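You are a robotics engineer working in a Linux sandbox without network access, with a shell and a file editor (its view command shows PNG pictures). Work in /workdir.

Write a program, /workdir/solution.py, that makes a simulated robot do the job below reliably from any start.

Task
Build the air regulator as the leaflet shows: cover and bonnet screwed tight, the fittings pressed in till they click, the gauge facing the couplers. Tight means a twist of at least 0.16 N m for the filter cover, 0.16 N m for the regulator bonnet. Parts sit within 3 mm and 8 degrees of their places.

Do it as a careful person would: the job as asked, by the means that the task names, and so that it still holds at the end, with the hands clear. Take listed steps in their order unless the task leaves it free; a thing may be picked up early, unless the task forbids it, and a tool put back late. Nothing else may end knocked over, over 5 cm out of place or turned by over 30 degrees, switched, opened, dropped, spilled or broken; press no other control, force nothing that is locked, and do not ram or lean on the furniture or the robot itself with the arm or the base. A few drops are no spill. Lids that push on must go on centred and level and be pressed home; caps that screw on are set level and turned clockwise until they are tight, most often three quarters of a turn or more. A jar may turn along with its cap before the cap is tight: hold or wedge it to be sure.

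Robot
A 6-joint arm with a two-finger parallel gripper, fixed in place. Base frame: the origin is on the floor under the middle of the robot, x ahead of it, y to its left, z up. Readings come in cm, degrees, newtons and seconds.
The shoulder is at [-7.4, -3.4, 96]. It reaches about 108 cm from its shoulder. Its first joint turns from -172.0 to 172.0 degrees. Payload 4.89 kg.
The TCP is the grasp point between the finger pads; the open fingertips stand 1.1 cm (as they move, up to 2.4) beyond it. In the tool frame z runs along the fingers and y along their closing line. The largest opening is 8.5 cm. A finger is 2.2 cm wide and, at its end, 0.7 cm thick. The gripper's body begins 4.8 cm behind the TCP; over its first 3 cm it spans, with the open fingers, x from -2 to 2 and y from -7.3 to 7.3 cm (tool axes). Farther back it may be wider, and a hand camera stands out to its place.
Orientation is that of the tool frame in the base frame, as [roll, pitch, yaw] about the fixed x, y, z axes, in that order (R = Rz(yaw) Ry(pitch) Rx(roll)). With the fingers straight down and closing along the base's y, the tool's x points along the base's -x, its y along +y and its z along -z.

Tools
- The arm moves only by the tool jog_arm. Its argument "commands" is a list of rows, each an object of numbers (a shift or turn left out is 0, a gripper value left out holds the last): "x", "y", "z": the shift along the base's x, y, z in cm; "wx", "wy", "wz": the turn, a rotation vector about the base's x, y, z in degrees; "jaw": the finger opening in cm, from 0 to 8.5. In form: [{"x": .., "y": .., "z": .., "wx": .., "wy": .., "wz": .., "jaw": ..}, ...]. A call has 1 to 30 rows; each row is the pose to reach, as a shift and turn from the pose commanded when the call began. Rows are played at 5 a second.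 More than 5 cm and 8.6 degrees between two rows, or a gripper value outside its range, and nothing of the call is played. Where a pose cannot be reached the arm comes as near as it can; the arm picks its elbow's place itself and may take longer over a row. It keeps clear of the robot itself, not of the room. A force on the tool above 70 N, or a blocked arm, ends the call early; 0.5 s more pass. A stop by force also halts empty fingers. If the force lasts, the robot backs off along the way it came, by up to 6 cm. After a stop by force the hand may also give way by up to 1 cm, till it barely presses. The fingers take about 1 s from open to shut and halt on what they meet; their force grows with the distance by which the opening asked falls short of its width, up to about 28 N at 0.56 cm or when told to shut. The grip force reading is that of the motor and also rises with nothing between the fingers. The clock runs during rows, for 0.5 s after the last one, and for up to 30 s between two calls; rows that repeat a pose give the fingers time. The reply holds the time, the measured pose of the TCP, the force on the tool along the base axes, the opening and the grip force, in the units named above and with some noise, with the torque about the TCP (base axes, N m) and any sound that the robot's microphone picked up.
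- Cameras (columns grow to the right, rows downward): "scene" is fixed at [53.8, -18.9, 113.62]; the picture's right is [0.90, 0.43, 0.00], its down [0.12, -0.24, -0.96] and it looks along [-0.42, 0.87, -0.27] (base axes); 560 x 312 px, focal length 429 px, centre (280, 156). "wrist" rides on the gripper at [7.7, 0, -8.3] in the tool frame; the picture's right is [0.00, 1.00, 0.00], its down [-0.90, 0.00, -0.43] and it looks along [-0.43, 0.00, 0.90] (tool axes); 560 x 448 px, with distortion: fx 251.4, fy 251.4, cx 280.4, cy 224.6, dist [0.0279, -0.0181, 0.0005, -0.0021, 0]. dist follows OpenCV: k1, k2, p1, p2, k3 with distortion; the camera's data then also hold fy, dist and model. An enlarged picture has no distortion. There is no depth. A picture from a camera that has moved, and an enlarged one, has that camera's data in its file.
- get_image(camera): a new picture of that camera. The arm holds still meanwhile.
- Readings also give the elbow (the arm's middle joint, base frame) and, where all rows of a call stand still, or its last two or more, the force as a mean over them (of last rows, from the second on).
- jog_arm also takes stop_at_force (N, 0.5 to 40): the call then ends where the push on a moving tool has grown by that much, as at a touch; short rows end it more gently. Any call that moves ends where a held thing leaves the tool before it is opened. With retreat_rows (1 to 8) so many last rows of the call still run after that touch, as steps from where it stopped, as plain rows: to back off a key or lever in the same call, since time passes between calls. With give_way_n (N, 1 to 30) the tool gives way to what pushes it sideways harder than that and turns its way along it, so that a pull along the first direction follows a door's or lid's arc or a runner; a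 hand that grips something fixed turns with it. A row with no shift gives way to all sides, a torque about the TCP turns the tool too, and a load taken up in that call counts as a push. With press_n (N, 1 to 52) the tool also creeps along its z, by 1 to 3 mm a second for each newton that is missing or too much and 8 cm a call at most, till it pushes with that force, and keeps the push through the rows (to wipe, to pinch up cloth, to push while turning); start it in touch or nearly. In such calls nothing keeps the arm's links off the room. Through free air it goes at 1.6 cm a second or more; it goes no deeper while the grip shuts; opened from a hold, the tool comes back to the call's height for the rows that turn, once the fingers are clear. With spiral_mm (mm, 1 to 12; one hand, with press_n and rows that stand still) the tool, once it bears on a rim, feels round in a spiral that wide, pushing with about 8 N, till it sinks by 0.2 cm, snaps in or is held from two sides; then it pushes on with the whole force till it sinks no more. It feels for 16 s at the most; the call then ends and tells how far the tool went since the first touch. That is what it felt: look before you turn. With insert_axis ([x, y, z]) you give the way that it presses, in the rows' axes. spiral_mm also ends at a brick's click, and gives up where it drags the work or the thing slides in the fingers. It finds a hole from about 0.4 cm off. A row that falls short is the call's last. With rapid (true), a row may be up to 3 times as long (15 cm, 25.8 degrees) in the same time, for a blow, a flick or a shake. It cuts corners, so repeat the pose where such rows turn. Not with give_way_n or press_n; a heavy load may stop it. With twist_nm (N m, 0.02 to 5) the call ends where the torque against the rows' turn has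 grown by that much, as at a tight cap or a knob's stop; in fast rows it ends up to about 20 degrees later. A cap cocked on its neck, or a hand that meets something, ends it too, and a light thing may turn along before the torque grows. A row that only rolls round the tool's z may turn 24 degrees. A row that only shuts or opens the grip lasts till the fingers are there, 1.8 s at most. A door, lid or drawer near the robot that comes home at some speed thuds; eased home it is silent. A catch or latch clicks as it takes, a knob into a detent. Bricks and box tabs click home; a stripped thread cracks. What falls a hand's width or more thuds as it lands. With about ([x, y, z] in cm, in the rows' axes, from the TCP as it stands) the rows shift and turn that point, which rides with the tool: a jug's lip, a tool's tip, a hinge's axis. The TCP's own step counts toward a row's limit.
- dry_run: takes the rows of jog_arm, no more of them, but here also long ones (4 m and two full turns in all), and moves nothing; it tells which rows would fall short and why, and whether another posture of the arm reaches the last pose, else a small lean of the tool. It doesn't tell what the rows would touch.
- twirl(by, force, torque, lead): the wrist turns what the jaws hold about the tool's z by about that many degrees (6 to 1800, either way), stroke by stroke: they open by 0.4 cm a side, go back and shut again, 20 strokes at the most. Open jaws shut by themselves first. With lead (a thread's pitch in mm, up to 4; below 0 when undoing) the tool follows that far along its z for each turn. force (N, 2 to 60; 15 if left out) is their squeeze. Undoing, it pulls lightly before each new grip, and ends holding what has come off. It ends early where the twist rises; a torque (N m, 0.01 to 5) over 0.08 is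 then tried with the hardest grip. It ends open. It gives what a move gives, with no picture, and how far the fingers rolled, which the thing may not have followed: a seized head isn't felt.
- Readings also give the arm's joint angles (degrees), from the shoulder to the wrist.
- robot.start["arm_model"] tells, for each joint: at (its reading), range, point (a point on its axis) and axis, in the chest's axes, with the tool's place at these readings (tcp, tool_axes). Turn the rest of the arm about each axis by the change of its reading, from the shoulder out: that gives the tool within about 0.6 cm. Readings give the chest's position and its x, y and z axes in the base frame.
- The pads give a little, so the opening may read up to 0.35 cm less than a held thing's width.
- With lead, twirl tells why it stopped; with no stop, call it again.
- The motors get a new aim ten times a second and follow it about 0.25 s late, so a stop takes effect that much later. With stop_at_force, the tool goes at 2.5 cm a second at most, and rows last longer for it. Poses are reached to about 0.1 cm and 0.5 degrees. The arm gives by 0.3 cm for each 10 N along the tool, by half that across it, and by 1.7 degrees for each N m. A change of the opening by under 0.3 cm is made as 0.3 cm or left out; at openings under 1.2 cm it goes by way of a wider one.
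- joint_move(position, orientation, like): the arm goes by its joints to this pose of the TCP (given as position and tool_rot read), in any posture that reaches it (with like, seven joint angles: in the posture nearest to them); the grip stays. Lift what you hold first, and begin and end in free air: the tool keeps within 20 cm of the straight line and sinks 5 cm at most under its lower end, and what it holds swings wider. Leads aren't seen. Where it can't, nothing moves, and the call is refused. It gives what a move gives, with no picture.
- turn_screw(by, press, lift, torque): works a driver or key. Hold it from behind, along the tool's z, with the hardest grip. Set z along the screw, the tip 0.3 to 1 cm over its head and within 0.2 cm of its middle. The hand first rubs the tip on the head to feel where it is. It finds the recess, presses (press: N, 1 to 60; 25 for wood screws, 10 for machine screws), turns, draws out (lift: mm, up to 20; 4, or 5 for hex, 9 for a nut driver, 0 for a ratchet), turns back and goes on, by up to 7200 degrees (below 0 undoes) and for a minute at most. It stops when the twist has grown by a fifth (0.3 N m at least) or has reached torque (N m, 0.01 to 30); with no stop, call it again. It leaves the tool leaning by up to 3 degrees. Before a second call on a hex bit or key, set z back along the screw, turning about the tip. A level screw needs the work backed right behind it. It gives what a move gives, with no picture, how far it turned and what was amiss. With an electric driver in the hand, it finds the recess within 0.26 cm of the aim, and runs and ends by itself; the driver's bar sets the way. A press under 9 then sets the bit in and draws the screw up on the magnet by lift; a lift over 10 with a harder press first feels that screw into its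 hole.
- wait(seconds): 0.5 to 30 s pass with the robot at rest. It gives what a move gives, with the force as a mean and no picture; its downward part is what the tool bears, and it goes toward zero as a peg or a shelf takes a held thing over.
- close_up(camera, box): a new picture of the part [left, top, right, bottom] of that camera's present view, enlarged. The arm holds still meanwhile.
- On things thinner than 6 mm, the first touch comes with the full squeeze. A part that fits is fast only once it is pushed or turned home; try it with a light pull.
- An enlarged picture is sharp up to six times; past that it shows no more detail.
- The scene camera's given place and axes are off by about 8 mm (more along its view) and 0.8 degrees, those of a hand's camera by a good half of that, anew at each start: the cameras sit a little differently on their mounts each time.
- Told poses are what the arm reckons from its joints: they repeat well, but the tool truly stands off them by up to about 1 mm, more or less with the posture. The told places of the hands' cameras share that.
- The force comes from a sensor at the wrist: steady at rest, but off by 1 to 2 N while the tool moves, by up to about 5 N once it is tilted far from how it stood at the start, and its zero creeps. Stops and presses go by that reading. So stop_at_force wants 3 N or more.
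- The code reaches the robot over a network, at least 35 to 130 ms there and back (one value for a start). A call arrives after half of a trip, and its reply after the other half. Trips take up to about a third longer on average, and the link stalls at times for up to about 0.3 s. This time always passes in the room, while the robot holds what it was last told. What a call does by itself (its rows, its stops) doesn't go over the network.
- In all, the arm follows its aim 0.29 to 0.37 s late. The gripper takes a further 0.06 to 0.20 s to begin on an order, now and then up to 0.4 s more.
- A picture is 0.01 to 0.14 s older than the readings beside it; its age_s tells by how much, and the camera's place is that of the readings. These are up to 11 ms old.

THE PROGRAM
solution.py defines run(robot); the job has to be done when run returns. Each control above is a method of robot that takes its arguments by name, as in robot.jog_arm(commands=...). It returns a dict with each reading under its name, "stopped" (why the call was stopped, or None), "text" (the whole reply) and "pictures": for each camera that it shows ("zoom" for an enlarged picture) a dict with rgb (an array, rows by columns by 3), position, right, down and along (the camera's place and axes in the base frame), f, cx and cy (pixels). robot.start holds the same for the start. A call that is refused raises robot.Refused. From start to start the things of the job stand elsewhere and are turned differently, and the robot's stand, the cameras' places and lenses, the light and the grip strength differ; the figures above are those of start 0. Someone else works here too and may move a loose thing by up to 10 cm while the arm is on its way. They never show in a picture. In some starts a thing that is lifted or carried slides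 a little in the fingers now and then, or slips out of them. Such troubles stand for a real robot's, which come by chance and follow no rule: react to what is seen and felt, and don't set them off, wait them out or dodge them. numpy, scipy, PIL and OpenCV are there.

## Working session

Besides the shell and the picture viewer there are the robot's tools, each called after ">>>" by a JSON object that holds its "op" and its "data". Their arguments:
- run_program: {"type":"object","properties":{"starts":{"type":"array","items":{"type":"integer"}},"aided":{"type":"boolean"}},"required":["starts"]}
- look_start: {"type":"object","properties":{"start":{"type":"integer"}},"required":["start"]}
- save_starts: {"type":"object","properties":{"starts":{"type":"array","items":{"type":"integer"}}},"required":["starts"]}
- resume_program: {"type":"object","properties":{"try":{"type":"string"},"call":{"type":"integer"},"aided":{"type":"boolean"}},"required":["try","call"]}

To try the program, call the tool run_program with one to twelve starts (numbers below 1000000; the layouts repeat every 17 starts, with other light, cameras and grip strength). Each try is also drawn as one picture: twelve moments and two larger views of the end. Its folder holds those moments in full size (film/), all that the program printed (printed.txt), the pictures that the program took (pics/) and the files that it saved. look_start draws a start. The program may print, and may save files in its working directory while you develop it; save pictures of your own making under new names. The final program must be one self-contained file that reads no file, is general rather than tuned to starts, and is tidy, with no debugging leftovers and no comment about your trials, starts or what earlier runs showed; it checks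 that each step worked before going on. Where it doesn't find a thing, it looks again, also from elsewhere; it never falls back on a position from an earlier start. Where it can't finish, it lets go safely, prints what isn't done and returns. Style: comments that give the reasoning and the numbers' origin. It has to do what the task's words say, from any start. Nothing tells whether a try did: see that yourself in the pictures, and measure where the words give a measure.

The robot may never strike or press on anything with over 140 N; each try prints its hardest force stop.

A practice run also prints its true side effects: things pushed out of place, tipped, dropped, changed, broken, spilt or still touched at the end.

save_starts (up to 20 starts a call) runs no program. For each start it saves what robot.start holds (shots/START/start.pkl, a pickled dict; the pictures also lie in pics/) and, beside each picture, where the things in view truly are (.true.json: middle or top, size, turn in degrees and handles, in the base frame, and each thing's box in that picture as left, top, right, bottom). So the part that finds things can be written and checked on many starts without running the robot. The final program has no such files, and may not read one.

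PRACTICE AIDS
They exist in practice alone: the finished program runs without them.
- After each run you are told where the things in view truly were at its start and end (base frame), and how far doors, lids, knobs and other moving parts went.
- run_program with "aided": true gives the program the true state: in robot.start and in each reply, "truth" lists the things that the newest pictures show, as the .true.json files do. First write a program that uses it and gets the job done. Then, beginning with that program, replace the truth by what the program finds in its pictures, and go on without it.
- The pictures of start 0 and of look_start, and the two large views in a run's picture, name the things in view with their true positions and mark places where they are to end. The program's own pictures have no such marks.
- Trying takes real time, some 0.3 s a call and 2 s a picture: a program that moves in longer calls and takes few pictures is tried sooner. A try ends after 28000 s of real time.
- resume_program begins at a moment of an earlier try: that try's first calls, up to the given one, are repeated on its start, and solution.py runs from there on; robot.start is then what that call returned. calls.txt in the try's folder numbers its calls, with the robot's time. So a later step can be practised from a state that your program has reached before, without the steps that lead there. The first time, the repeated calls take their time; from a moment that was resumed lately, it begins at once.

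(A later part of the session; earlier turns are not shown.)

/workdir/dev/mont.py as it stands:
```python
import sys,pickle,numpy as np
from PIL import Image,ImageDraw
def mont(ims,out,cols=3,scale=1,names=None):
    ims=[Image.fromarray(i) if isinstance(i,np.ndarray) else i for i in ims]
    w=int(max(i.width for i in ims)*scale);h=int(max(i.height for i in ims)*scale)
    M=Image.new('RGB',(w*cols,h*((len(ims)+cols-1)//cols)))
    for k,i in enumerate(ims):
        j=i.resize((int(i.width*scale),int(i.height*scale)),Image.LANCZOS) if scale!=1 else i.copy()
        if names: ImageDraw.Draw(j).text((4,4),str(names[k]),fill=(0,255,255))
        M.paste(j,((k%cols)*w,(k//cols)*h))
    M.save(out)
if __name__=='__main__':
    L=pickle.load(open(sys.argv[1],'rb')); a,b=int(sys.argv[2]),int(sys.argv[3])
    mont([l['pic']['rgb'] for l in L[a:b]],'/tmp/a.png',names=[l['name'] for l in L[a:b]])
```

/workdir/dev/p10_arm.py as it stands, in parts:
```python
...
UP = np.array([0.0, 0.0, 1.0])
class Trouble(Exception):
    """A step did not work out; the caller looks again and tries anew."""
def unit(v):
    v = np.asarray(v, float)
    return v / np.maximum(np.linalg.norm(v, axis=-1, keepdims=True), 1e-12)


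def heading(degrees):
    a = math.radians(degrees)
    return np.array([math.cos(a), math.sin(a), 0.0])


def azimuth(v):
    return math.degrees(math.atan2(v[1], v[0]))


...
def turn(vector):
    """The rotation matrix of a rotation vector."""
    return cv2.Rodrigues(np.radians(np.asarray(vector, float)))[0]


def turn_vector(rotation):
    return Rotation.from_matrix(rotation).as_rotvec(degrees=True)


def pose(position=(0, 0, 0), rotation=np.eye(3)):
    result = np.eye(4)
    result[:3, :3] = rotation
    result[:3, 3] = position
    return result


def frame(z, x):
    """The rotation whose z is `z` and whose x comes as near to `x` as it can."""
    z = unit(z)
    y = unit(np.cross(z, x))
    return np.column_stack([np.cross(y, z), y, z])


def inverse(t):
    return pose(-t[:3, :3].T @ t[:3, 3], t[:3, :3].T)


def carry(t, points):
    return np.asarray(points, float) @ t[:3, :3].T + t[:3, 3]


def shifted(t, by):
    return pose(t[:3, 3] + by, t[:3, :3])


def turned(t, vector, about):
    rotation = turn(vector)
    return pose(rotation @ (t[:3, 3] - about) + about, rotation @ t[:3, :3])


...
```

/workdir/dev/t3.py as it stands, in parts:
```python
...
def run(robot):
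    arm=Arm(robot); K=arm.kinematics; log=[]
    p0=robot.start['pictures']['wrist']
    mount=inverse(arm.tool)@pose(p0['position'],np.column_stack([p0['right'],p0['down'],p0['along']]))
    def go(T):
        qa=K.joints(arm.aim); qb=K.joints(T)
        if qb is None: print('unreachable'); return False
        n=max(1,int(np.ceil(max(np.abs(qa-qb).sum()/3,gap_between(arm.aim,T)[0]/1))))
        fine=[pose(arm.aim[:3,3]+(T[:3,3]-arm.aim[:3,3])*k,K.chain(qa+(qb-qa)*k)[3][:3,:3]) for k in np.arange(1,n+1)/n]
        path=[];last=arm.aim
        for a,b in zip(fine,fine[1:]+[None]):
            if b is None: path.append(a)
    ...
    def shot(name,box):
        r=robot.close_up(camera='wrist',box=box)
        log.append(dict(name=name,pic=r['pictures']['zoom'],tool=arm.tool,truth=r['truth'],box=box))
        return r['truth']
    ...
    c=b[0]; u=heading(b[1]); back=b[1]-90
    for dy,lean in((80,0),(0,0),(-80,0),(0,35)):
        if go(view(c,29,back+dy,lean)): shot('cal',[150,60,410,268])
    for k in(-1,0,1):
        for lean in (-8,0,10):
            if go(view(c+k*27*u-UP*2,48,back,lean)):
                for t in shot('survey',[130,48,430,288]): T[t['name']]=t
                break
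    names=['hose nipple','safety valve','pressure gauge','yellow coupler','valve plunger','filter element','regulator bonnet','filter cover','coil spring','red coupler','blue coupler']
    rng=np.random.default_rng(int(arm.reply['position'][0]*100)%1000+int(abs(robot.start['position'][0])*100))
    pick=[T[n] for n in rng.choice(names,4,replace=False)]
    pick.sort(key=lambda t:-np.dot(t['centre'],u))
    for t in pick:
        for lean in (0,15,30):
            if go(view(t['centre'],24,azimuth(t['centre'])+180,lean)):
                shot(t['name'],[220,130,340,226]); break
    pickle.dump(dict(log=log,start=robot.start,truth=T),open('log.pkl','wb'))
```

```bash
cd /workdir/dev && cat > p20_shapes.py <<'E'

# ----------------------------------------------------------------------------
# Shapes. The sizes were measured on enlarged pictures of the parts. Each part
# has its z along its axis, with z = 0 at the end that goes onto the block.
# ----------------------------------------------------------------------------

MATERIALS = ("wood", "brass", "black", "steel", "white", "green", "sky", "red", "yellow", "blue", "stand")


class Lathe:
    """A turned piece: its outline as (radius, height, material up to the next point)."""

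    CELL = 0.02

    def __init__(self, outline, place=np.eye(4), square=False):
        self.place, self.back, self.square = place, inverse(place), square
        self.outline = np.array([point[:2] for point in outline], float)
        self.materials = [MATERIALS.index(point[2]) for point in outline[:-1]]
        # A map of the section, shaved by 0.04 cm so that the surface does not hide itself.
        cells = np.round(self.outline / self.CELL).astype(np.int32) + (0, 5)
        width, height = cells.max(0) + 6
        both = np.zeros((height, 2 * width), np.uint8)
        for side in (1, -1):
            cv2.fillPoly(both, [(cells * (side, 1) + (width, 0)).astype(np.int32)], 1)
        self.section = cv2.erode(both, np.ones((7, 7), np.uint8))[:, width:].astype(bool)

    def contains(self, points):
        local = carry(self.back, points)
        x, y = np.abs(local[..., 0]), np.abs(local[..., 1])
        radius = np.maximum(x, y) if self.square else np.hypot(x, y)
        rows = np.clip(local[..., 2] / self.CELL + 5.5, 0, self.section.shape[0] - 1)
        columns = np.minimum(radius / self.CELL + 0.5, self.section.shape[1] - 1)
        return self.section[rows.astype(int), columns.astype(int)]

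    def ring(self, radius, height, spacing):
        """Points round the piece, with the outward direction at each."""
        count = 4 * max(2, round(radius * math.pi / 2 / spacing))
        angles = (np.arange(count) + 0.5) * 2 * math.pi / count
        out = np.column_stack([np.cos(angles), np.sin(angles), np.zeros(count)])
        if not self.square:
            return out * radius + height * UP, out
        out = out / np.abs(out).max(1, keepdims=True)
        return out * radius + height * UP, np.trunc(out * 1.0001)

    def skin(self, spacing):
        """Points over the surface, with their normals and materials."""
        points, normals, materials = [], [], []
        for a, b, material in zip(self.outline, self.outline[1:], self.materials):
            length = np.linalg.norm(b - a)
            count = int(length / spacing + 0.6)
            for k in (np.arange(count) + 0.5) / max(count, 1):
                ring, out = self.ring(*(a + (b - a) * k), spacing)
                points.append(ring)
                normals.append((out * (b - a)[1] - UP * (b - a)[0]) / length)
                materials += [material] * len(ring)
        return (carry(self.place, np.vstack(points)), np.vstack(normals) @ self.place[:3, :3].T,
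                np.array(materials))

    def edges(self, eye, spacing):
        """Points and directions of the rims, and of the flanks as seen from `eye`."""
        eye = carry(self.back, eye)
        points, directions = [], []
        for radius, height in self.outline:
            if radius > 0:
                ring, out = self.ring(radius, height, 1.5 * spacing)
                points.append(ring)
                directions.append(np.cross(UP, out))
        for (r0, h0), (r1, h1) in zip(self.outline, self.outline[1:]):
            count = int((h1 - h0) / spacing * 1.5 + 0.5)
            if count < 1:
                continue
            if self.square:
                sides = [np.array([x, y, 0.0]) for x in (1, -1) for y in (1, -1)]
            else:
                cosine = (r0 + (r1 - r0) / (h1 - h0) * (eye[2] - h0)) / max(math.hypot(*eye[:2]), 1e-6)
                half = math.degrees(math.acos(cosine)) if abs(cosine) < 1 else None
                sides = [] if half is None else [heading(azimuth(eye) + s * half) for s in (1, -1)]
            for side in sides:
                a, b = side * r0 + h0 * UP, side * r1 + h1 * UP
                points.append(a + (b - a) * (np.arange(count)[:, None] + 0.5) / count)
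                directions.append(np.tile(unit(b - a), (count, 1)))
        return carry(self.place, np.vstack(points)), np.vstack(directions) @ self.place[:3, :3].T


class Part:
    """One of the parts to be fitted.

    `port` is where it goes and `seat` the height of its lower end over the block's top once
    it is home. `hold` is the span of heights that the pads may take and `width` the
    diameter there. `rest` is the height of the axis, at z = 0, and its slope when it lies.
    """

    def __init__(self, name, kind, pieces, port, seat, hold, width, rest):
        self.name, self.kind, self.pieces, self.port, self.seat = name, kind, pieces, port, seat
        self.hold, self.width, self.rest = hold, width, rest
        skins = [piece.skin(0.28) for piece in pieces]
        self.points, self.normals, self.materials = (np.concatenate(column) for column in zip(*skins))
        self.length = round(max(carry(p.place, p.ring(*r, 0.1)[0])[:, 2].max()
                                for p in pieces for r in p.outline), 1)
        self.radius = max(piece.outline[:, 0].max() for piece in pieces)
        self.middle = UP * self.length / 2

    def hidden(self, points, eye):
        steps = np.linspace(0.25, 2.6, 26)[:, None] ** 2
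        rays = points[:, None] + unit(eye - points)[:, None] * steps
        return np.any([piece.contains(rays).any(1) for piece in self.pieces], 0)

    def edges(self, eye, spacing):
        points, directions = (np.vstack(c) for c in zip(*(p.edges(eye, spacing) for p in self.pieces)))
        seen = ~self.hidden(points, eye)
        return points[seen], directions[seen]


class Marks:
    """Level circles (x, y, z, radius) on something that is otherwise not modelled."""

    def __init__(self, circles):
        self.circles = np.array(circles, float)
        self.middle = np.zeros(3)

    def edges(self, eye, spacing):
        angles = np.arange(48) * math.pi / 24
        out = np.column_stack([np.cos(angles), np.sin(angles), np.zeros(48)])
        points = self.circles[:, None, :3] + self.circles[:, None, 3:] * out
        return points.reshape(-1, 3), np.tile(np.cross(UP, out), (len(self.circles), 1))


# The block's frame lies in the middle of its top; x runs to the right and y to the back,
# as the leaflet shows it.
BLOCK_HALF, BLOCK_HEIGHT, NECK_HEIGHT = (10.2, 5.0), 2.6, 1.2
PORTS = {"in": (-8.3, -3.1), "red": (-4.15, -3.1), "yellow": (0.0, -3.1), "blue": (4.15, -3.1),
         "safe": (8.3, -3.1), "filter": (-6.9, 2.1), "valve": (0.2, 2.1), "gauge": (7.2, 2.1)}
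RINGS = ("red", "yellow", "blue")
RING_RADII = (1.45, 0.68)
BLOCK_MARKS = Marks([(*PORTS[port], 0, radius) for port in RINGS for radius in RING_RADII])

# A wooden stand's frame lies in the middle of its top, with x along its three holes.
STAND_HALF, STAND_HEIGHT, STAND_HOLES = (8.0, 2.5), 2.2, (-5.3, 0.0, 5.3)

# All fittings end in the same brass stem with an O-ring.
STEM_LENGTH = 1.4
STEM = [(0, 0, "brass"), (0.35, 0, "brass"), (0.5, 0.18, "brass"), (0.5, 0.5, "black"),
        (0.5, 0.7, "brass"), (0.5, STEM_LENGTH, "brass")]


def coupler(colour):
    outline = STEM + [(0.95, 1.4, "brass"), (0.95, 2.6, colour), (1.1, 2.62, colour), (1.1, 4.78, colour),
                      (0.92, 4.88, "brass"), (0.9, 5.2, "brass"), (0.55, 5.2, "brass"), (0.55, 4.4, "brass"),
                      (0, 4.4)]
    return Part(colour + " coupler", "fitting", [Lathe(outline)], colour, -STEM_LENGTH,
                (2.6, 4.8), 2.2, (1.1, 0))


FILTER = Part("filter element", "insert", [Lathe(
    [(0.75, 0, "white"), (1.1, 0, "white"), (1.2, 0.12, "white"), (1.2, 3.88, "white"), (1.1, 4, "white"),
     (0.75, 4, "white"), (0.75, 0)])], "filter", 0.0, (0, 4), 2.4, (1.2, 0))
COVER = Part("filter cover", "cap", [Lathe(
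    [(1.78, 0, "sky"), (2.1, 0, "sky"), (2.1, 4.4, "sky"), (2.05, 4.85, "sky"), (1.6, 5.3, "sky"), (0, 5.3, "sky"),
     (0, 4.9, "sky"), (1.78, 4.9, "sky"), (1.78, 0)])], "filter", 0.0, (0, 4.4), 4.2, (2.1, 0))
PLUNGER = Part("valve plunger", "insert", [Lathe(
    [(0, 0, "brass"), (0.88, 0, "brass"), (1, 0.15, "brass"), (1, 0.55, "black"), (1, 0.8, "brass"),
     (1, 2.55, "brass"), (0.6, 2.6, "brass"), (0.6, 4.75, "brass"), (0.4, 5, "brass"), (0, 5)])],
    "valve", -1.0, (0, 2.6), 2.0, (1.0, 0))
SPRING = Part("coil spring", "insert", [Lathe(
    [(0.67, 0.08, "green"), (0.97, 0.08, "green"), (0.97, 2.92, "green"), (0.67, 2.92, "green"), (0.67, 0.08)])],
    "valve", 1.6, (0, 3), 2.0, (1.0, 0))
BONNET = Part("regulator bonnet", "cap", [Lathe(
    [(1.55, 0, "black"), (1.9, 0, "black"), (1.9, 4.5, "black"), (1.85, 5, "black"), (1.4, 5.25, "black"),
     (1.4, 6.25, "black"), (1.2, 6.4, "black"), (0, 6.4, "black"), (0, 4.9, "black"), (1.55, 4.9, "black"),
     (1.55, 0)])], "valve", 0.0, (0, 4.5), 3.8, (1.9, 0))
# The gauge's dial looks along its x.
GAUGE = Part("pressure gauge", "fitting", [
    Lathe(STEM + [(0, STEM_LENGTH)]),
    Lathe([(0, 1.4, "brass"), (0.7, 1.4, "brass"), (0.7, 2.75, "brass"), (0, 2.75)], square=True),
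    Lathe([(0, 0, "black"), (1.97, 0, "black"), (2.1, 0.13, "black"), (2.1, 2.2, "black"), (1.85, 2.2, "white"),
           (0, 2.2)], pose((-1.1, 0, 4.8), frame((1, 0, 0), UP)))],
    "gauge", -STEM_LENGTH, (4.0, 5.6), 4.2, (1.1, 0))
SAFETY = Part("safety valve", "fitting", [Lathe(
    STEM + [(0.95, 1.4, "brass"), (0.95, 2.4, "brass"), (0.8, 2.45, "brass"), (0.8, 2.9, "black"),
            (0.8, 3.2, "brass"), (0.8, 4.8, "brass"), (0.6, 5, "brass"), (0.25, 5, "steel"), (0.25, 5.4, "steel"),
            (0.5, 5.42, "steel"), (0.5, 5.7, "steel"), (0.4, 5.8, "steel"), (0, 5.8)])],
    "safe", -STEM_LENGTH, (2.6, 4.8), 1.6, (1.1, -3.6))
NIPPLE = Part("hose nipple", "fitting", [Lathe(
    STEM[:-1] + [(0.5, 1.4, "steel"), (0.95, 1.4, "steel"), (0.95, 2.8, "steel"), (0.5, 2.92, "steel"),
                 (0.65, 3, "steel"), (0.5, 3.65, "steel"), (0.65, 3.72, "steel"), (0.5, 4.35, "steel"),
                 (0.62, 4.42, "steel"), (0.48, 5, "steel"), (0.3, 5, "steel"), (0.3, 4.4, "steel"), (0, 4.4)])],
    "in", -STEM_LENGTH, (1.4, 2.85), 1.9, (0.95, 0))

# The leaflet's order, steps 2 to 9.
PARTS = [FILTER, COVER, PLUNGER, SPRING, BONNET, GAUGE, SAFETY, NIPPLE,
         coupler("blue"), coupler("yellow"), coupler("red")]

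E
cat > p30_vision.py <<'E'

# ----------------------------------------------------------------------------
# Seeing
# ----------------------------------------------------------------------------

class Picture:
    """An enlarged (and so undistorted) picture with its camera's corrected place."""

    def __init__(self, shot, correction=np.eye(4)):
        self.told = pose(shot["position"], np.column_stack([shot["right"], shot["down"], shot["along"]]))
        self.f, self.centre = shot["f"], np.array([shot["cx"], shot["cy"]]) - 0.5
        self.size = np.array(shot["rgb"].shape[1::-1])
        self.correct(correction)
        # Brightness and two colour ratios, as logarithms: light and exposure only shift these.
        red, green, blue = cv2.split(np.log(cv2.GaussianBlur(shot["rgb"].astype(np.float32), (0, 0), 0.8) + 10))
        self.tones = np.dstack([(red + green + blue) / 3, red - green, green - blue])

    def correct(self, correction):
        self.camera = self.told @ correction
        self.eye = self.camera[:3, 3]

    def project(self, points):
        local = (points - self.eye) @ self.camera[:3, :3]
        return self.centre + self.f * local[..., :2] / np.maximum(local[..., 2:], 0.5)

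    def at_height(self, pixels, z):
        flat = (np.asarray(pixels, float) - self.centre) / self.f
        rays = np.concatenate([flat, np.ones_like(flat[..., :1])], -1) @ self.camera[:3, :3].T
        return self.eye + rays * (z - self.eye[2]) / np.minimum(rays[..., 2:], -0.05)

    def shows(self, pixels, margin=2):
        return np.all((pixels >= margin) & (pixels <= self.size - 1 - margin), -1)


class Edges:
    """A shape's visible edges in a picture, with the contrast found across each of them."""

    STEP = 0.5  # pixels between samples

    def __init__(self, picture, shape, place, reach, hidden=None):
        points, directions = shape.edges(carry(inverse(place), picture.eye), 0.2)
        world = carry(place, points)
        pixels = picture.project(world)
        along = picture.project(carry(place, points + 0.01 * directions)) - pixels
        keep = picture.shows(pixels)
        if hidden is not None:
            keep &= ~hidden(world, picture.eye)
        self.picture, self.points, self.pixels = picture, points[keep], pixels[keep]
        self.normals = unit(along[keep])[:, ::-1] * (1, -1)
        self.scale = picture.f / np.linalg.norm(carry(place, shape.middle) - picture.eye)  # pixels per cm
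        self.half = math.ceil(max(reach * self.scale, 2.5) / self.STEP)
        self.contrast = self.measure() if keep.any() else np.zeros((0, 2 * self.half + 1), np.float32)

    def measure(self):
        offsets = np.arange(-self.half - 2, self.half + 3) * self.STEP
        spots = self.pixels[:, None] + self.normals[:, None] * offsets[:, None]
        # Average along the edge, so that grain and edges that cross it count for little.
        along = self.normals[:, None, ::-1] * (1, -1) * min(2.0, 0.07 * self.scale)
        tones = np.mean([cv2.remap(self.picture.tones, (spots + k * along).astype(np.float32), None,
                                   cv2.INTER_LINEAR, borderMode=cv2.BORDER_REPLICATE) for k in (-1, 0, 1)], 0)
        return np.linalg.norm((tones[:, 4:] - tones[:, :-4]) * (1.0, 1.3, 1.3), axis=-1).astype(np.float32)

    def ridges(self):
        """1 where a clear edge lies, less for a faint one, 0 between edges."""
        c = self.contrast
        peak = c >= cv2.dilate(c, np.ones((1, 5), np.uint8))
        return (peak * np.clip((c - 0.03) / 0.14, 0, 1)).astype(np.float32)

    def shift(self, place):
        """How far each edge point moves across its edge when the shape is put at `place`."""
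        return np.sum((self.picture.project(carry(place, self.points)) - self.pixels) * self.normals, 1)

    def nearest(self):
        """The offset of the likeliest edge from each point, and its weight."""
        offsets = np.arange(-self.half, self.half + 1) * self.STEP
        odds = self.ridges() * np.exp(-(offsets / (self.half * self.STEP)) ** 2 * 1.5)
        best = odds[:, 1:-1].argmax(1) + 1
        rows = np.arange(len(best))
        left, top, right = (self.contrast[rows, best + k] for k in (-1, 0, 1))
        between = np.clip(0.5 * (right - left) / np.maximum(2 * top - left - right, 1e-6), -0.5, 0.5)
        return offsets[best] + between * self.STEP, self.ridges()[rows, best]


def move_about(place, centre, freedoms, amounts):
    """`place` after shifts and turns (rows of `freedoms`: shift, then rotation vector)."""
    twist = amounts @ freedoms
    return shifted(turned(place, twist[3:], carry(place, centre)), twist[:3])


def fit(pictures, shape, place, freedoms, hidden=None):
    """Move a shape within `freedoms` till its edges lie on the pictures' edges.

    Each row of `freedoms` is the farthest shift or turn to try. Ever finer grids of moves are
    scored on the whole outline, which highlights and shadows cannot mimic; least squares on
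    the nearest edges then finish. Returns the pose and the share of the outline that was found.
    """
    freedoms = np.array(freedoms, float)
    count = len(freedoms)
    ticks = {2: 15, 3: 11, 4: 9, 5: 7, 6: 5}[count]
    grid = np.stack(np.meshgrid(*[np.linspace(-1, 1, ticks)] * count), -1).reshape(-1, count)
    widest = max(np.linalg.norm(freedoms[:, :3], axis=1).max(),
                 np.radians(np.linalg.norm(freedoms[:, 3:], axis=1).max()) * 2.5)

    def slopes(edges):
        return np.column_stack([edges.shift(move_about(place, shape.middle, freedoms, 0.02 * k)) / 0.02
                                for k in np.eye(count)])

    share = 1.0
    while share * widest > 0.08:
        scores = -0.02 * np.sum(grid ** 2, 1)
        sets = [Edges(picture, shape, place, 1.6 * share * widest, hidden) for picture in pictures]
        total = sum(len(edges.points) for edges in sets)
        if total < 12:
            return place, 0.0
        for edges in (e for e in sets if len(e.points)):
            blur = max(1.0, 1.2 * share * widest * edges.scale / (ticks - 1)) / Edges.STEP
            ridges = edges.ridges()
            soft = np.max([np.roll(ridges, k, 1) * math.exp(-0.5 * (k / blur) ** 2)
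                           for k in range(-int(2 * blur), int(2 * blur) + 1)], 0)
            moves = (grid * share).astype(np.float32) @ slopes(edges).T.astype(np.float32) / Edges.STEP
            columns = np.clip(moves + edges.half + 0.5, 0, 2 * edges.half).astype(np.int32)
            scores = scores + soft[np.arange(len(soft)), columns].sum(1) / total
        place = move_about(place, shape.middle, freedoms, share * grid[scores.argmax()])
        share *= 0.42
    quality = 0.0
    for _ in range(3):
        sets = [e for e in (Edges(picture, shape, place, 0.07, hidden) for picture in pictures) if len(e.points)]
        if not sets:
            return place, 0.0
        matrix = np.vstack([slopes(edges) for edges in sets])
        offsets, weights = (np.concatenate(column) for column in zip(*(edges.nearest() for edges in sets)))
        slack = np.concatenate([np.full(len(e.points), max(0.9, 0.035 * e.scale)) for e in sets])
        weights = weights / (1 + (offsets / slack) ** 4)
        quality = float(weights.mean())
        step = np.linalg.solve(matrix.T @ (matrix * weights[:, None]) + 4 * np.eye(count),
                               matrix.T @ (offsets * weights))
        place = move_about(place, shape.middle, freedoms, step)
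    return place, quality


def slide(direction, distance):
    return [*(np.asarray(direction, float) * distance), 0, 0, 0]


def swing(axis, angle):
    return [0, 0, 0, *(np.asarray(axis, float) * angle)]


def on_level(distance, angle):
    return [slide((1, 0, 0), distance), slide((0, 1, 0), distance), swing(UP, angle)]


def calibrate(pictures, block):
    """The wrist camera's error on its mount, and the block's pose, from views of its rings.

    The tool's pose is known well, so the error is what makes the views disagree.
    """
    def unpack(x):
        return pose(x[:3], turn(x[3:6])), move_about(block, np.zeros(3), np.eye(6), np.r_[x[6:9], 0, 0, x[9]])

    x, spread = np.zeros(10), math.inf
    for reach in (1.3, 0.3):
        correction, place = unpack(x)
        found = []
        for picture in pictures:
            picture.correct(correction)
            rough, _ = fit([picture], BLOCK_MARKS, place, on_level(reach, 2.5 * reach) + [slide(UP, reach)])
            edges = Edges(picture, BLOCK_MARKS, rough, 0.06)
            if len(edges.points) > 100:
                offsets, weights = edges.nearest()
                if weights.mean() > 0.6:
                    edges.pixels = edges.pixels + edges.normals * offsets[:, None]
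                    found.append((edges, weights))
        if len(found) < 3:
            raise Trouble("too few views of the block")

        def errors(x):
            correction, place = unpack(x)
            # The mount is told to be off by about 0.5 cm and 0.5 degrees.
            rows = [x[:6] / 0.5]
            for edges, weights in found:
                edges.picture.correct(correction)
                rows.append(edges.shift(place) / edges.scale / 0.1 * weights)
            return np.concatenate(rows)

        result = least_squares(errors, x, loss="soft_l1")
        x, spread = result.x, 0.1 * math.sqrt(np.mean(result.fun[6:] ** 2))
    correction, place = unpack(x)
    for picture in pictures:
        picture.correct(correction)
    return correction, place, spread

E
cat > lib.py <<'E'
import pickle,glob,sys,time,json
for f in sorted(glob.glob('/workdir/dev/p[0-9][0-9]_*.py')): exec(compile(open(f).read(),f,'exec'))
from mont import mont
np.set_printoptions(precision=3,suppress=True,linewidth=200)
def runs():
    for f in sorted(glob.glob('/workdir/runs/00[78]_*/log.pkl')): yield f.split('/')[-2],pickle.load(open(f,'rb'))
def draw(rgb,pic,shape,place,col=(0,255,0),k=1,hidden=None):
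    im=np.ascontiguousarray(rgb) if k==1 else cv2.resize(rgb,None,fx=k,fy=k,interpolation=cv2.INTER_CUBIC)
    pts,_=shape.edges(carry(inverse(place),pic.eye),0.12); w=carry(place,pts)
    if hidden is not None: w=w[~hidden(w,pic.eye)]
    for p in pic.project(w):
        x,y=np.round((p+.5)*k-.5).astype(int)
        if 0<=x<im.shape[1] and 0<=y<im.shape[0]: im[y,x]=col
    return im
BY={p.name:p for p in PARTS}
E
cat > e1.py <<'E'
from lib import *
out={}
for n,D in runs():
    b=D['truth'].get('regulator block')
    if not b: continue
    B=pose([b['centre'][0],b['centre'][1],76.6],turn(UP*b['yaw']))
    pics=[Picture(l['pic']) for l in D['log'] if l['name'] in('cal','survey')]
    t=time.time(); C,P,sp=calibrate(pics,B)
    print(n,C[:3,3],turn_vector(C[:3,:3]),P[:3,3]-B[:3,3],round(azimuth(P[:3,0])-b['yaw'],2),round(sp,3),round(time.time()-t,1))
    res=[]
    for p in pics[:4]:
        Q,q=fit([p],BLOCK_MARKS,P,on_level(.3,1)); res.append(np.r_[(inverse(P)@Q)[:2,3],q])
    print('    ',np.ravel(res))
    out[n]=(C,P)
pickle.dump(out,open('cal.pkl','wb'))
E
python3 e1.py
```

```text
007_start1 [-0.055  0.331  0.078] [ 0.421  0.573 -0.37 ] [-0.005  0.064  0.19 ] 0.02 0.076 1.0
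     [-0.025 -0.002  0.542 -0.008  0.003  0.484 -0.039 -0.002  0.504 -0.001  0.032  0.571]
007_start2 [ 0.154  0.024 -0.269] [ 0.326 -0.066 -0.308] [0.005 0.085 0.133] 0.04 0.052 1.4
     [-0.011  0.002  0.714 -0.003 -0.016  0.655 -0.004  0.004  0.729  0.029  0.02   0.626]
008_start0 [-0.03  -1.401  0.779] [-0.025 -0.147 -0.28 ] [ 0.084 -0.101 -1.14 ] -0.1 0.055 1.2
     [-0.026 -0.015  0.758  0.005 -0.001  0.724 -0.011  0.012  0.812 -0.175  0.112  0.206]
008_start10 [ 0.2    0.499 -0.401] [ 0.128  0.054 -0.422] [ 0.013 -0.031  0.218] -0.01 0.066 1.1
     [-0.01  -0.002  0.613 -0.004  0.002  0.583  0.012 -0.015  0.626 -0.016  0.028  0.65 ]
008_start11 [0.381 0.207 0.812] [ 0.193 -0.668 -0.115] [-0.129  0.011  0.22 ] -0.17 0.062 1.2
     [-0.014 -0.     0.63  -0.04   0.001  0.592 -0.002 -0.002  0.651  0.015  0.027  0.64 ]
008_start12 [-0.172  0.475 -0.439] [ 0.043 -0.073 -0.244] [0.035 0.086 0.223] -0.04 0.07 1.0
     [-0.031  0.002  0.605 -0.002  0.001  0.577  0.003  0.001  0.574 -0.021  0.025  0.648]
008_start13 [0.03  0.045 0.258] [-0.048 -0.261 -0.093] [-0.152 -0.008  0.161] 0.07 0.068 0.8
     [-0.026  0.013  0.597  0.007 -0.016  0.557  0.006 -0.     0.6   -0.02   0.023  0.636]
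008_start5 [ 0.013 -0.154 -0.116] [-0.523  0.511 -0.145] [ 0.009 -0.034  0.16 ] -0.01 0.075 0.8
     [-0.024  0.017  0.557 -0.005  0.005  0.524  0.    -0.003  0.544 -0.011  0.028  0.593]
008_start6 [-0.349  0.367  0.278] [-0.165 -0.04   0.142] [0.092 0.035 0.288] 0.01 0.065 0.9
     [-0.006 -0.     0.592 -0.021  0.02   0.567  0.015 -0.019  0.593 -0.005  0.02   0.661]
008_start7 [0.463 0.068 0.283] [-0.238  0.296 -0.428] [ 0.014 -0.043  0.188] 0.04 0.061 0.9
     [-0.011 -0.002  0.672 -0.003  0.001  0.618  0.01  -0.     0.65  -0.004  0.027  0.671]
008_start8 [-0.113 -0.377 -0.086] [ 0.207 -0.289  0.403] [-0.073  0.061  0.195] 0.11 0.065 0.7
     [-0.011 -0.002  0.608  0.01   0.023  0.564 -0.006 -0.021  0.605 -0.003  0.023  0.643]
008_start9 [0.24  0.082 0.073] [-0.39  -0.699 -0.466] [0.013 0.046 0.236] -0.04 0.056 0.8
     [-0.003 -0.007  0.709 -0.016  0.017  0.667 -0.001 -0.005  0.699 -0.001  0.017  0.721]
```

```bash
cd /workdir/dev && cat > e2.py <<'E'
from lib import *
import lib
cal=pickle.load(open('cal.pkl','rb'))
data=[(n,D,[Picture(l['pic']) for l in D['log'] if l['name'] in('cal','survey')]) for n,D in runs() if n in cal and n!='008_start0'][:6]
for sp,r0,r1 in [(4.1,1.45,.68),(4.15,1.45,.68),(4.2,1.45,.68),(4.1,1.42,.68),(4.1,1.48,.68),(4.1,1.45,.65),(4.1,1.45,.71),(4.05,1.45,.68)]:
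    lib.BLOCK_MARKS=Marks([(k*sp,-3.1,0,r) for k in(-1,0,1) for r in (r0,r1)])
    o=[]
    for n,D,pics in data:
        b=D['truth'].get('regulator block'); B=pose([b['centre'][0],b['centre'][1],76.8],turn(UP*b['yaw']))
        C,P,s=calibrate(pics,B); o.append([s,*(inverse(B)@P)[:3,3]])
    print(sp,r0,r1,np.mean(o,0),np.std(o,0))
E
python3 e2.py
```

```text
4.1 1.45 0.68 [ 0.057 -0.06  -0.015 -0.003] [0.007 0.047 0.063 0.038]
4.15 1.45 0.68 [ 0.065 -0.059 -0.021 -0.011] [0.007 0.046 0.064 0.033]
4.2 1.45 0.68 [ 0.084 -0.06  -0.025 -0.01 ] [0.007 0.045 0.067 0.031]
4.1 1.42 0.68 [ 0.043 -0.061 -0.014 -0.026] [0.005 0.048 0.061 0.026]
4.1 1.48 0.68 [ 0.075 -0.056 -0.013  0.038] [0.008 0.047 0.065 0.047]
4.1 1.45 0.65 [ 0.069 -0.079 -0.007 -0.007] [0.007 0.048 0.063 0.026]
4.1 1.45 0.71 [ 0.048 -0.06  -0.017 -0.027] [0.005 0.048 0.062 0.025]
4.05 1.45 0.68 [ 0.063 -0.061 -0.009  0.009] [0.005 0.048 0.062 0.038]
```

```bash
cd /workdir/dev && rm -f /tmp/a.png; cat > e2.py <<'E'
from lib import *
import lib
data=[(n,D,[Picture(l['pic']) for l in D['log'] if l['name'] in('cal','survey')]) for n,D in runs() if 'regulator block' in D['truth']]
for sp,r0,r1 in [(4.1,1.41,.72),(4.1,1.39,.72),(4.1,1.41,.74),(4.08,1.41,.72),(4.12,1.41,.72),(4.1,1.41,.72)]:
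    lib.BLOCK_MARKS=Marks([(k*sp,-3.1,0,r) for k in(-1,0,1) for r in (r0,r1)])
    o=[];cal={}
    for n,D,pics in data:
        b=D['truth'].get('regulator block'); B=pose([b['centre'][0],b['centre'][1],76.8],turn(UP*b['yaw']))
        C,P,s=calibrate(pics,B); o.append([s,*(inverse(B)@P)[:3,3]]); cal[n]=(C,P)
    print(sp,r0,r1,np.mean(o,0),np.std(o,0))
pickle.dump(cal,open('cal.pkl','wb'))
res=0.0125
a=np.arange(-11,11,res);b=np.arange(5.6,-5.6,-res)
acc={0:[],1:[]};st=[]
for n,D,pics in data:
    C,P=cal[n]
    for l,p in zip([l for l in D['log'] if l['name'] in('cal','survey')],pics):
        for z in (0,1):
            if l['name']!='cal': continue
            G=np.dstack([*np.meshgrid(a,b),np.full((len(b),len(a)),z)])
            q=p.project(carry(P,G)).astype(np.float32)
            im=cv2.remap(l['pic']['rgb'],q,None,cv2.INTER_CUBIC).astype(np.float32)
            g=cv2.remap(np.linalg.norm(np.dstack([cv2.Sobel(p.tones,-1,1,0),cv2.Sobel(p.tones,-1,0,1)]),axis=-1),q,None,cv2.INTER_CUBIC)
            acc[z].append(np.minimum(g,1))
M={z:np.mean(acc[z],0) for z in acc}
def circ(z,c,rs):
    from scipy.optimize import minimize
    t=np.arange(90)*np.pi/45
    for r in rs:
        f=lambda x:-cv2.remap(M[z],((x[0]+x[2]*np.cos(t)+11)/res).astype(np.float32)[None],((5.6-x[1]-x[2]*np.sin(t))/res).astype(np.float32)[None],cv2.INTER_LINEAR).mean()
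        best=min(((f(x),x) for x in [(c[0]+i,c[1]+j,r+k) for i in np.arange(-.3,.31,.02) for j in np.arange(-.3,.31,.02) for k in np.arange(-.06,.061,.02)]))
        print(z,np.array(best[1]),round(best[0],2))
for k,c in PORTS.items():
    print(k)
    if k=='filter': circ(1,c,(1.3,1.6,1.7))
    elif k=='valve': circ(1,c,(1.1,1.4,1.5))
    else: circ(0,c,(.6,))
for ax,v in((0,a),(1,b)):
    pr=M[0][100:-100,100:-100].mean(ax) if 0 else M[0].mean(ax); h=len(pr)//2
    print(v[pr[:90].argmax()],v[len(pr)-90+pr[-90:].argmax()])
cv2.imwrite('/tmp/a.png',cv2.resize(np.vstack([M[0],M[1]])*255,None,fx=.6,fy=.6,interpolation=cv2.INTER_AREA))
E
python3 e2.py
```

```text
4.1 1.41 0.72 [ 0.029 -0.021  0.007 -0.027] [0.003 0.07  0.055 0.047]
4.1 1.39 0.72 [ 0.028 -0.021  0.008 -0.027] [0.004 0.07  0.055 0.047]
4.1 1.41 0.74 [ 0.029 -0.021  0.006 -0.03 ] [0.004 0.07  0.055 0.046]
4.08 1.41 0.72 [ 0.031 -0.021  0.007 -0.023] [0.002 0.07  0.054 0.046]
4.12 1.41 0.72 [ 0.031 -0.02   0.005 -0.029] [0.003 0.069 0.055 0.047]
4.1 1.41 0.72 [ 0.029 -0.021  0.007 -0.027] [0.003 0.07  0.055 0.047]
in
0 [-8.12 -3.18  0.54] -0.92
red
0 [-4.09 -3.1   0.66] -1.0
yellow
0 [-0.04 -3.12  0.66] -1.0
blue
0 [ 4.09 -3.1   0.66] -1.0
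safe
0 [ 8.18 -3.18  0.54] -0.93
filter
1 [-6.7   2.    1.26] -0.84
1 [-6.72  2.06  1.6 ] -0.68
1 [-6.72  2.    1.64] -0.65
valve
1 [0.24 2.   1.04] -0.93
1 [0.26 2.06 1.4 ] -0.68
1 [0.22 2.   1.44] -0.66
gauge
0 [7.22 2.   0.54] -0.99
-10.12500000000005 10.162499999998797
4.92499999999999 -5.037500000000152[ WARN:0@136.536] global loadsave.cpp:1063 imwrite_ Unsupported depth image for selected encoder is fallbacked to CV_8U.
```

View /tmp/a.png

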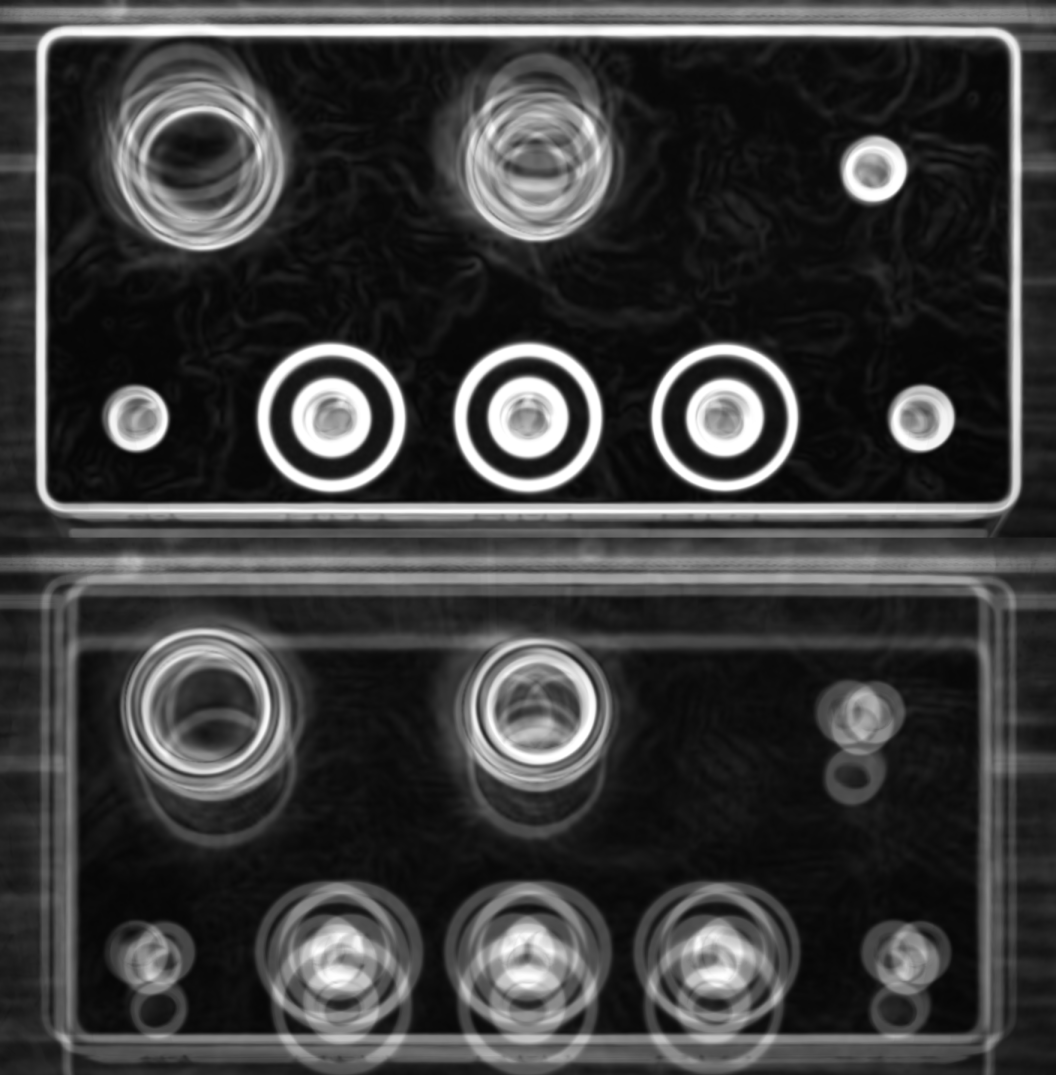

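```bash
cd /workdir/dev && rm -f /tmp/a.png; python3 - <<'E'
s=open('p20_shapes.py').read()
s=s.replace("(10.2, 5.0), 2.6, 1.2","(10.2, 5.0), 2.8, 1.0")
a=s.index("PORTS = {"); b=s.index("RINGS = ")
s=s[:a]+'''PORTS = {"in": (-8.2, -3.1), "red": (-4.1, -3.1), "yellow": (0.0, -3.1), "blue": (4.1, -3.1),
         "safe": (8.2, -3.1), "filter": (-6.75, 2.08), "valve": (0.23, 2.08), "gauge": (7.21, 2.08)}
'''+s[b:]
s=s.replace("(1.45, 0.68)","(1.4, 0.73)")
open('p20_shapes.py','w').write(s)
E
cat > e3.py <<'E'
from lib import *
cal=pickle.load(open('cal.pkl','rb'))
def lying(part,xy,yaw,floor=74):
    z=unit(heading(yaw)+UP*np.tan(np.radians(part.rest[1]))); R=frame(z,-UP)
    p=np.array([xy[0],xy[1],floor+part.rest[0]])-heading(yaw)*part.length/2
    return pose(p,R)
out={};ims=[];names=[]
for n,D in runs():
    C,B=cal[n]; floor=B[2,3]-2.8
    pics=[(l,Picture(l['pic'],C)) for l in D['log'] if l['name'] not in('over',)]
    for part in PARTS:
        t=D['truth'][part.name]; c=np.array(t['centre'])
        ps=[(l,p) for l,p in pics if p.shows(p.project(c),25)]
        if not ps: print(n,part.name,'unseen'); continue
        P=[p for l,p in ps]
        if t['tilt']<10:
            T,q=fit(P,part,pose([c[0],c[1],floor]),on_level(.3,1)[:2])
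        else:
            ys=[t['yaw']+k for k in(0,90,180,270)] if part is not SAFETY else range(0,360,15)
            T,q=max((fit(P,part,lying(part,c,y,floor),on_level(.3,9)) for y in ys),key=lambda r:r[1])
        out[n,part.name]=(T,q)
        for l,p in ps:
            if l['name']==part.name:
                T2,q2=fit([p],part,T,on_level(.2,3))
                ims.append(draw(l['pic']['rgb'].copy(),p,part,T2)[70:380,100:460]); names.append(f'{part.name} {q2:.2f} {(carry(T2,part.middle)-c).round(2)}')
pickle.dump(out,open('poses.pkl','wb'))
for part in PARTS:
    print(part.name,np.array([v[1] for k,v in out.items() if k[1]==part.name]).round(2))
o=np.argsort(names); seen={}; sel=[]
for i in o:
    k=names[i].split()[0]+names[i].split()[1]; seen[k]=seen.get(k,0)+1
    if seen[k]<=2: sel.append(i)
mont([ims[i] for i in sel][:20],'/tmp/a.png',cols=5,names=[names[i] for i in sel])
E
time python3 e3.py
```

```text
007_start2 filter cover unseen
008_start11 filter cover unseen
008_start11 safety valve unseen
008_start11 red coupler unseen
008_start13 filter cover unseen
008_start13 blue coupler unseen
008_start13 red coupler unseen
filter element [0.76 0.75 0.74 0.71 0.71 0.66 0.72 0.69 0.79 0.44 0.79 0.79]
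filter cover [0.55 0.58 0.61 0.69 0.62 0.64 0.53 0.57 0.57]
valve plunger [0.6  0.77 0.61 0.66 0.65 0.77 0.66 0.63 0.7  0.7  0.7  0.76]
coil spring [0.79 0.88 0.7  0.6  0.73 0.89 0.7  0.88 0.75 0.79 0.93 0.68]
regulator bonnet [0.57 0.68 0.61 0.51 0.47 0.66 0.66 0.55 0.59 0.59 0.57 0.63]
pressure gauge [0.6  0.83 0.78 0.72 0.74 0.8  0.76 0.66 0.83 0.81 0.75 0.74]
safety valve [0.69 0.76 0.59 0.74 0.73 0.7  0.71 0.64 0.72 0.7  0.7 ]
hose nipple [0.55 0.66 0.65 0.74 0.59 0.66 0.63 0.7  0.6  0.66 0.67 0.64]
blue coupler [0.72 0.71 0.66 0.75 0.75 0.69 0.72 0.67 0.65 0.64 0.71]
yellow coupler [0.62 0.75 0.69 0.73 0.63 0.67 0.78 0.72 0.78 0.68 0.64 0.7 ]
red coupler [0.77 0.79 0.75 0.79 0.74 0.77 0.76 0.7  0.66 0.75]
real	1m6.559s
user	1m54.061s
sys	0m0.370s
```

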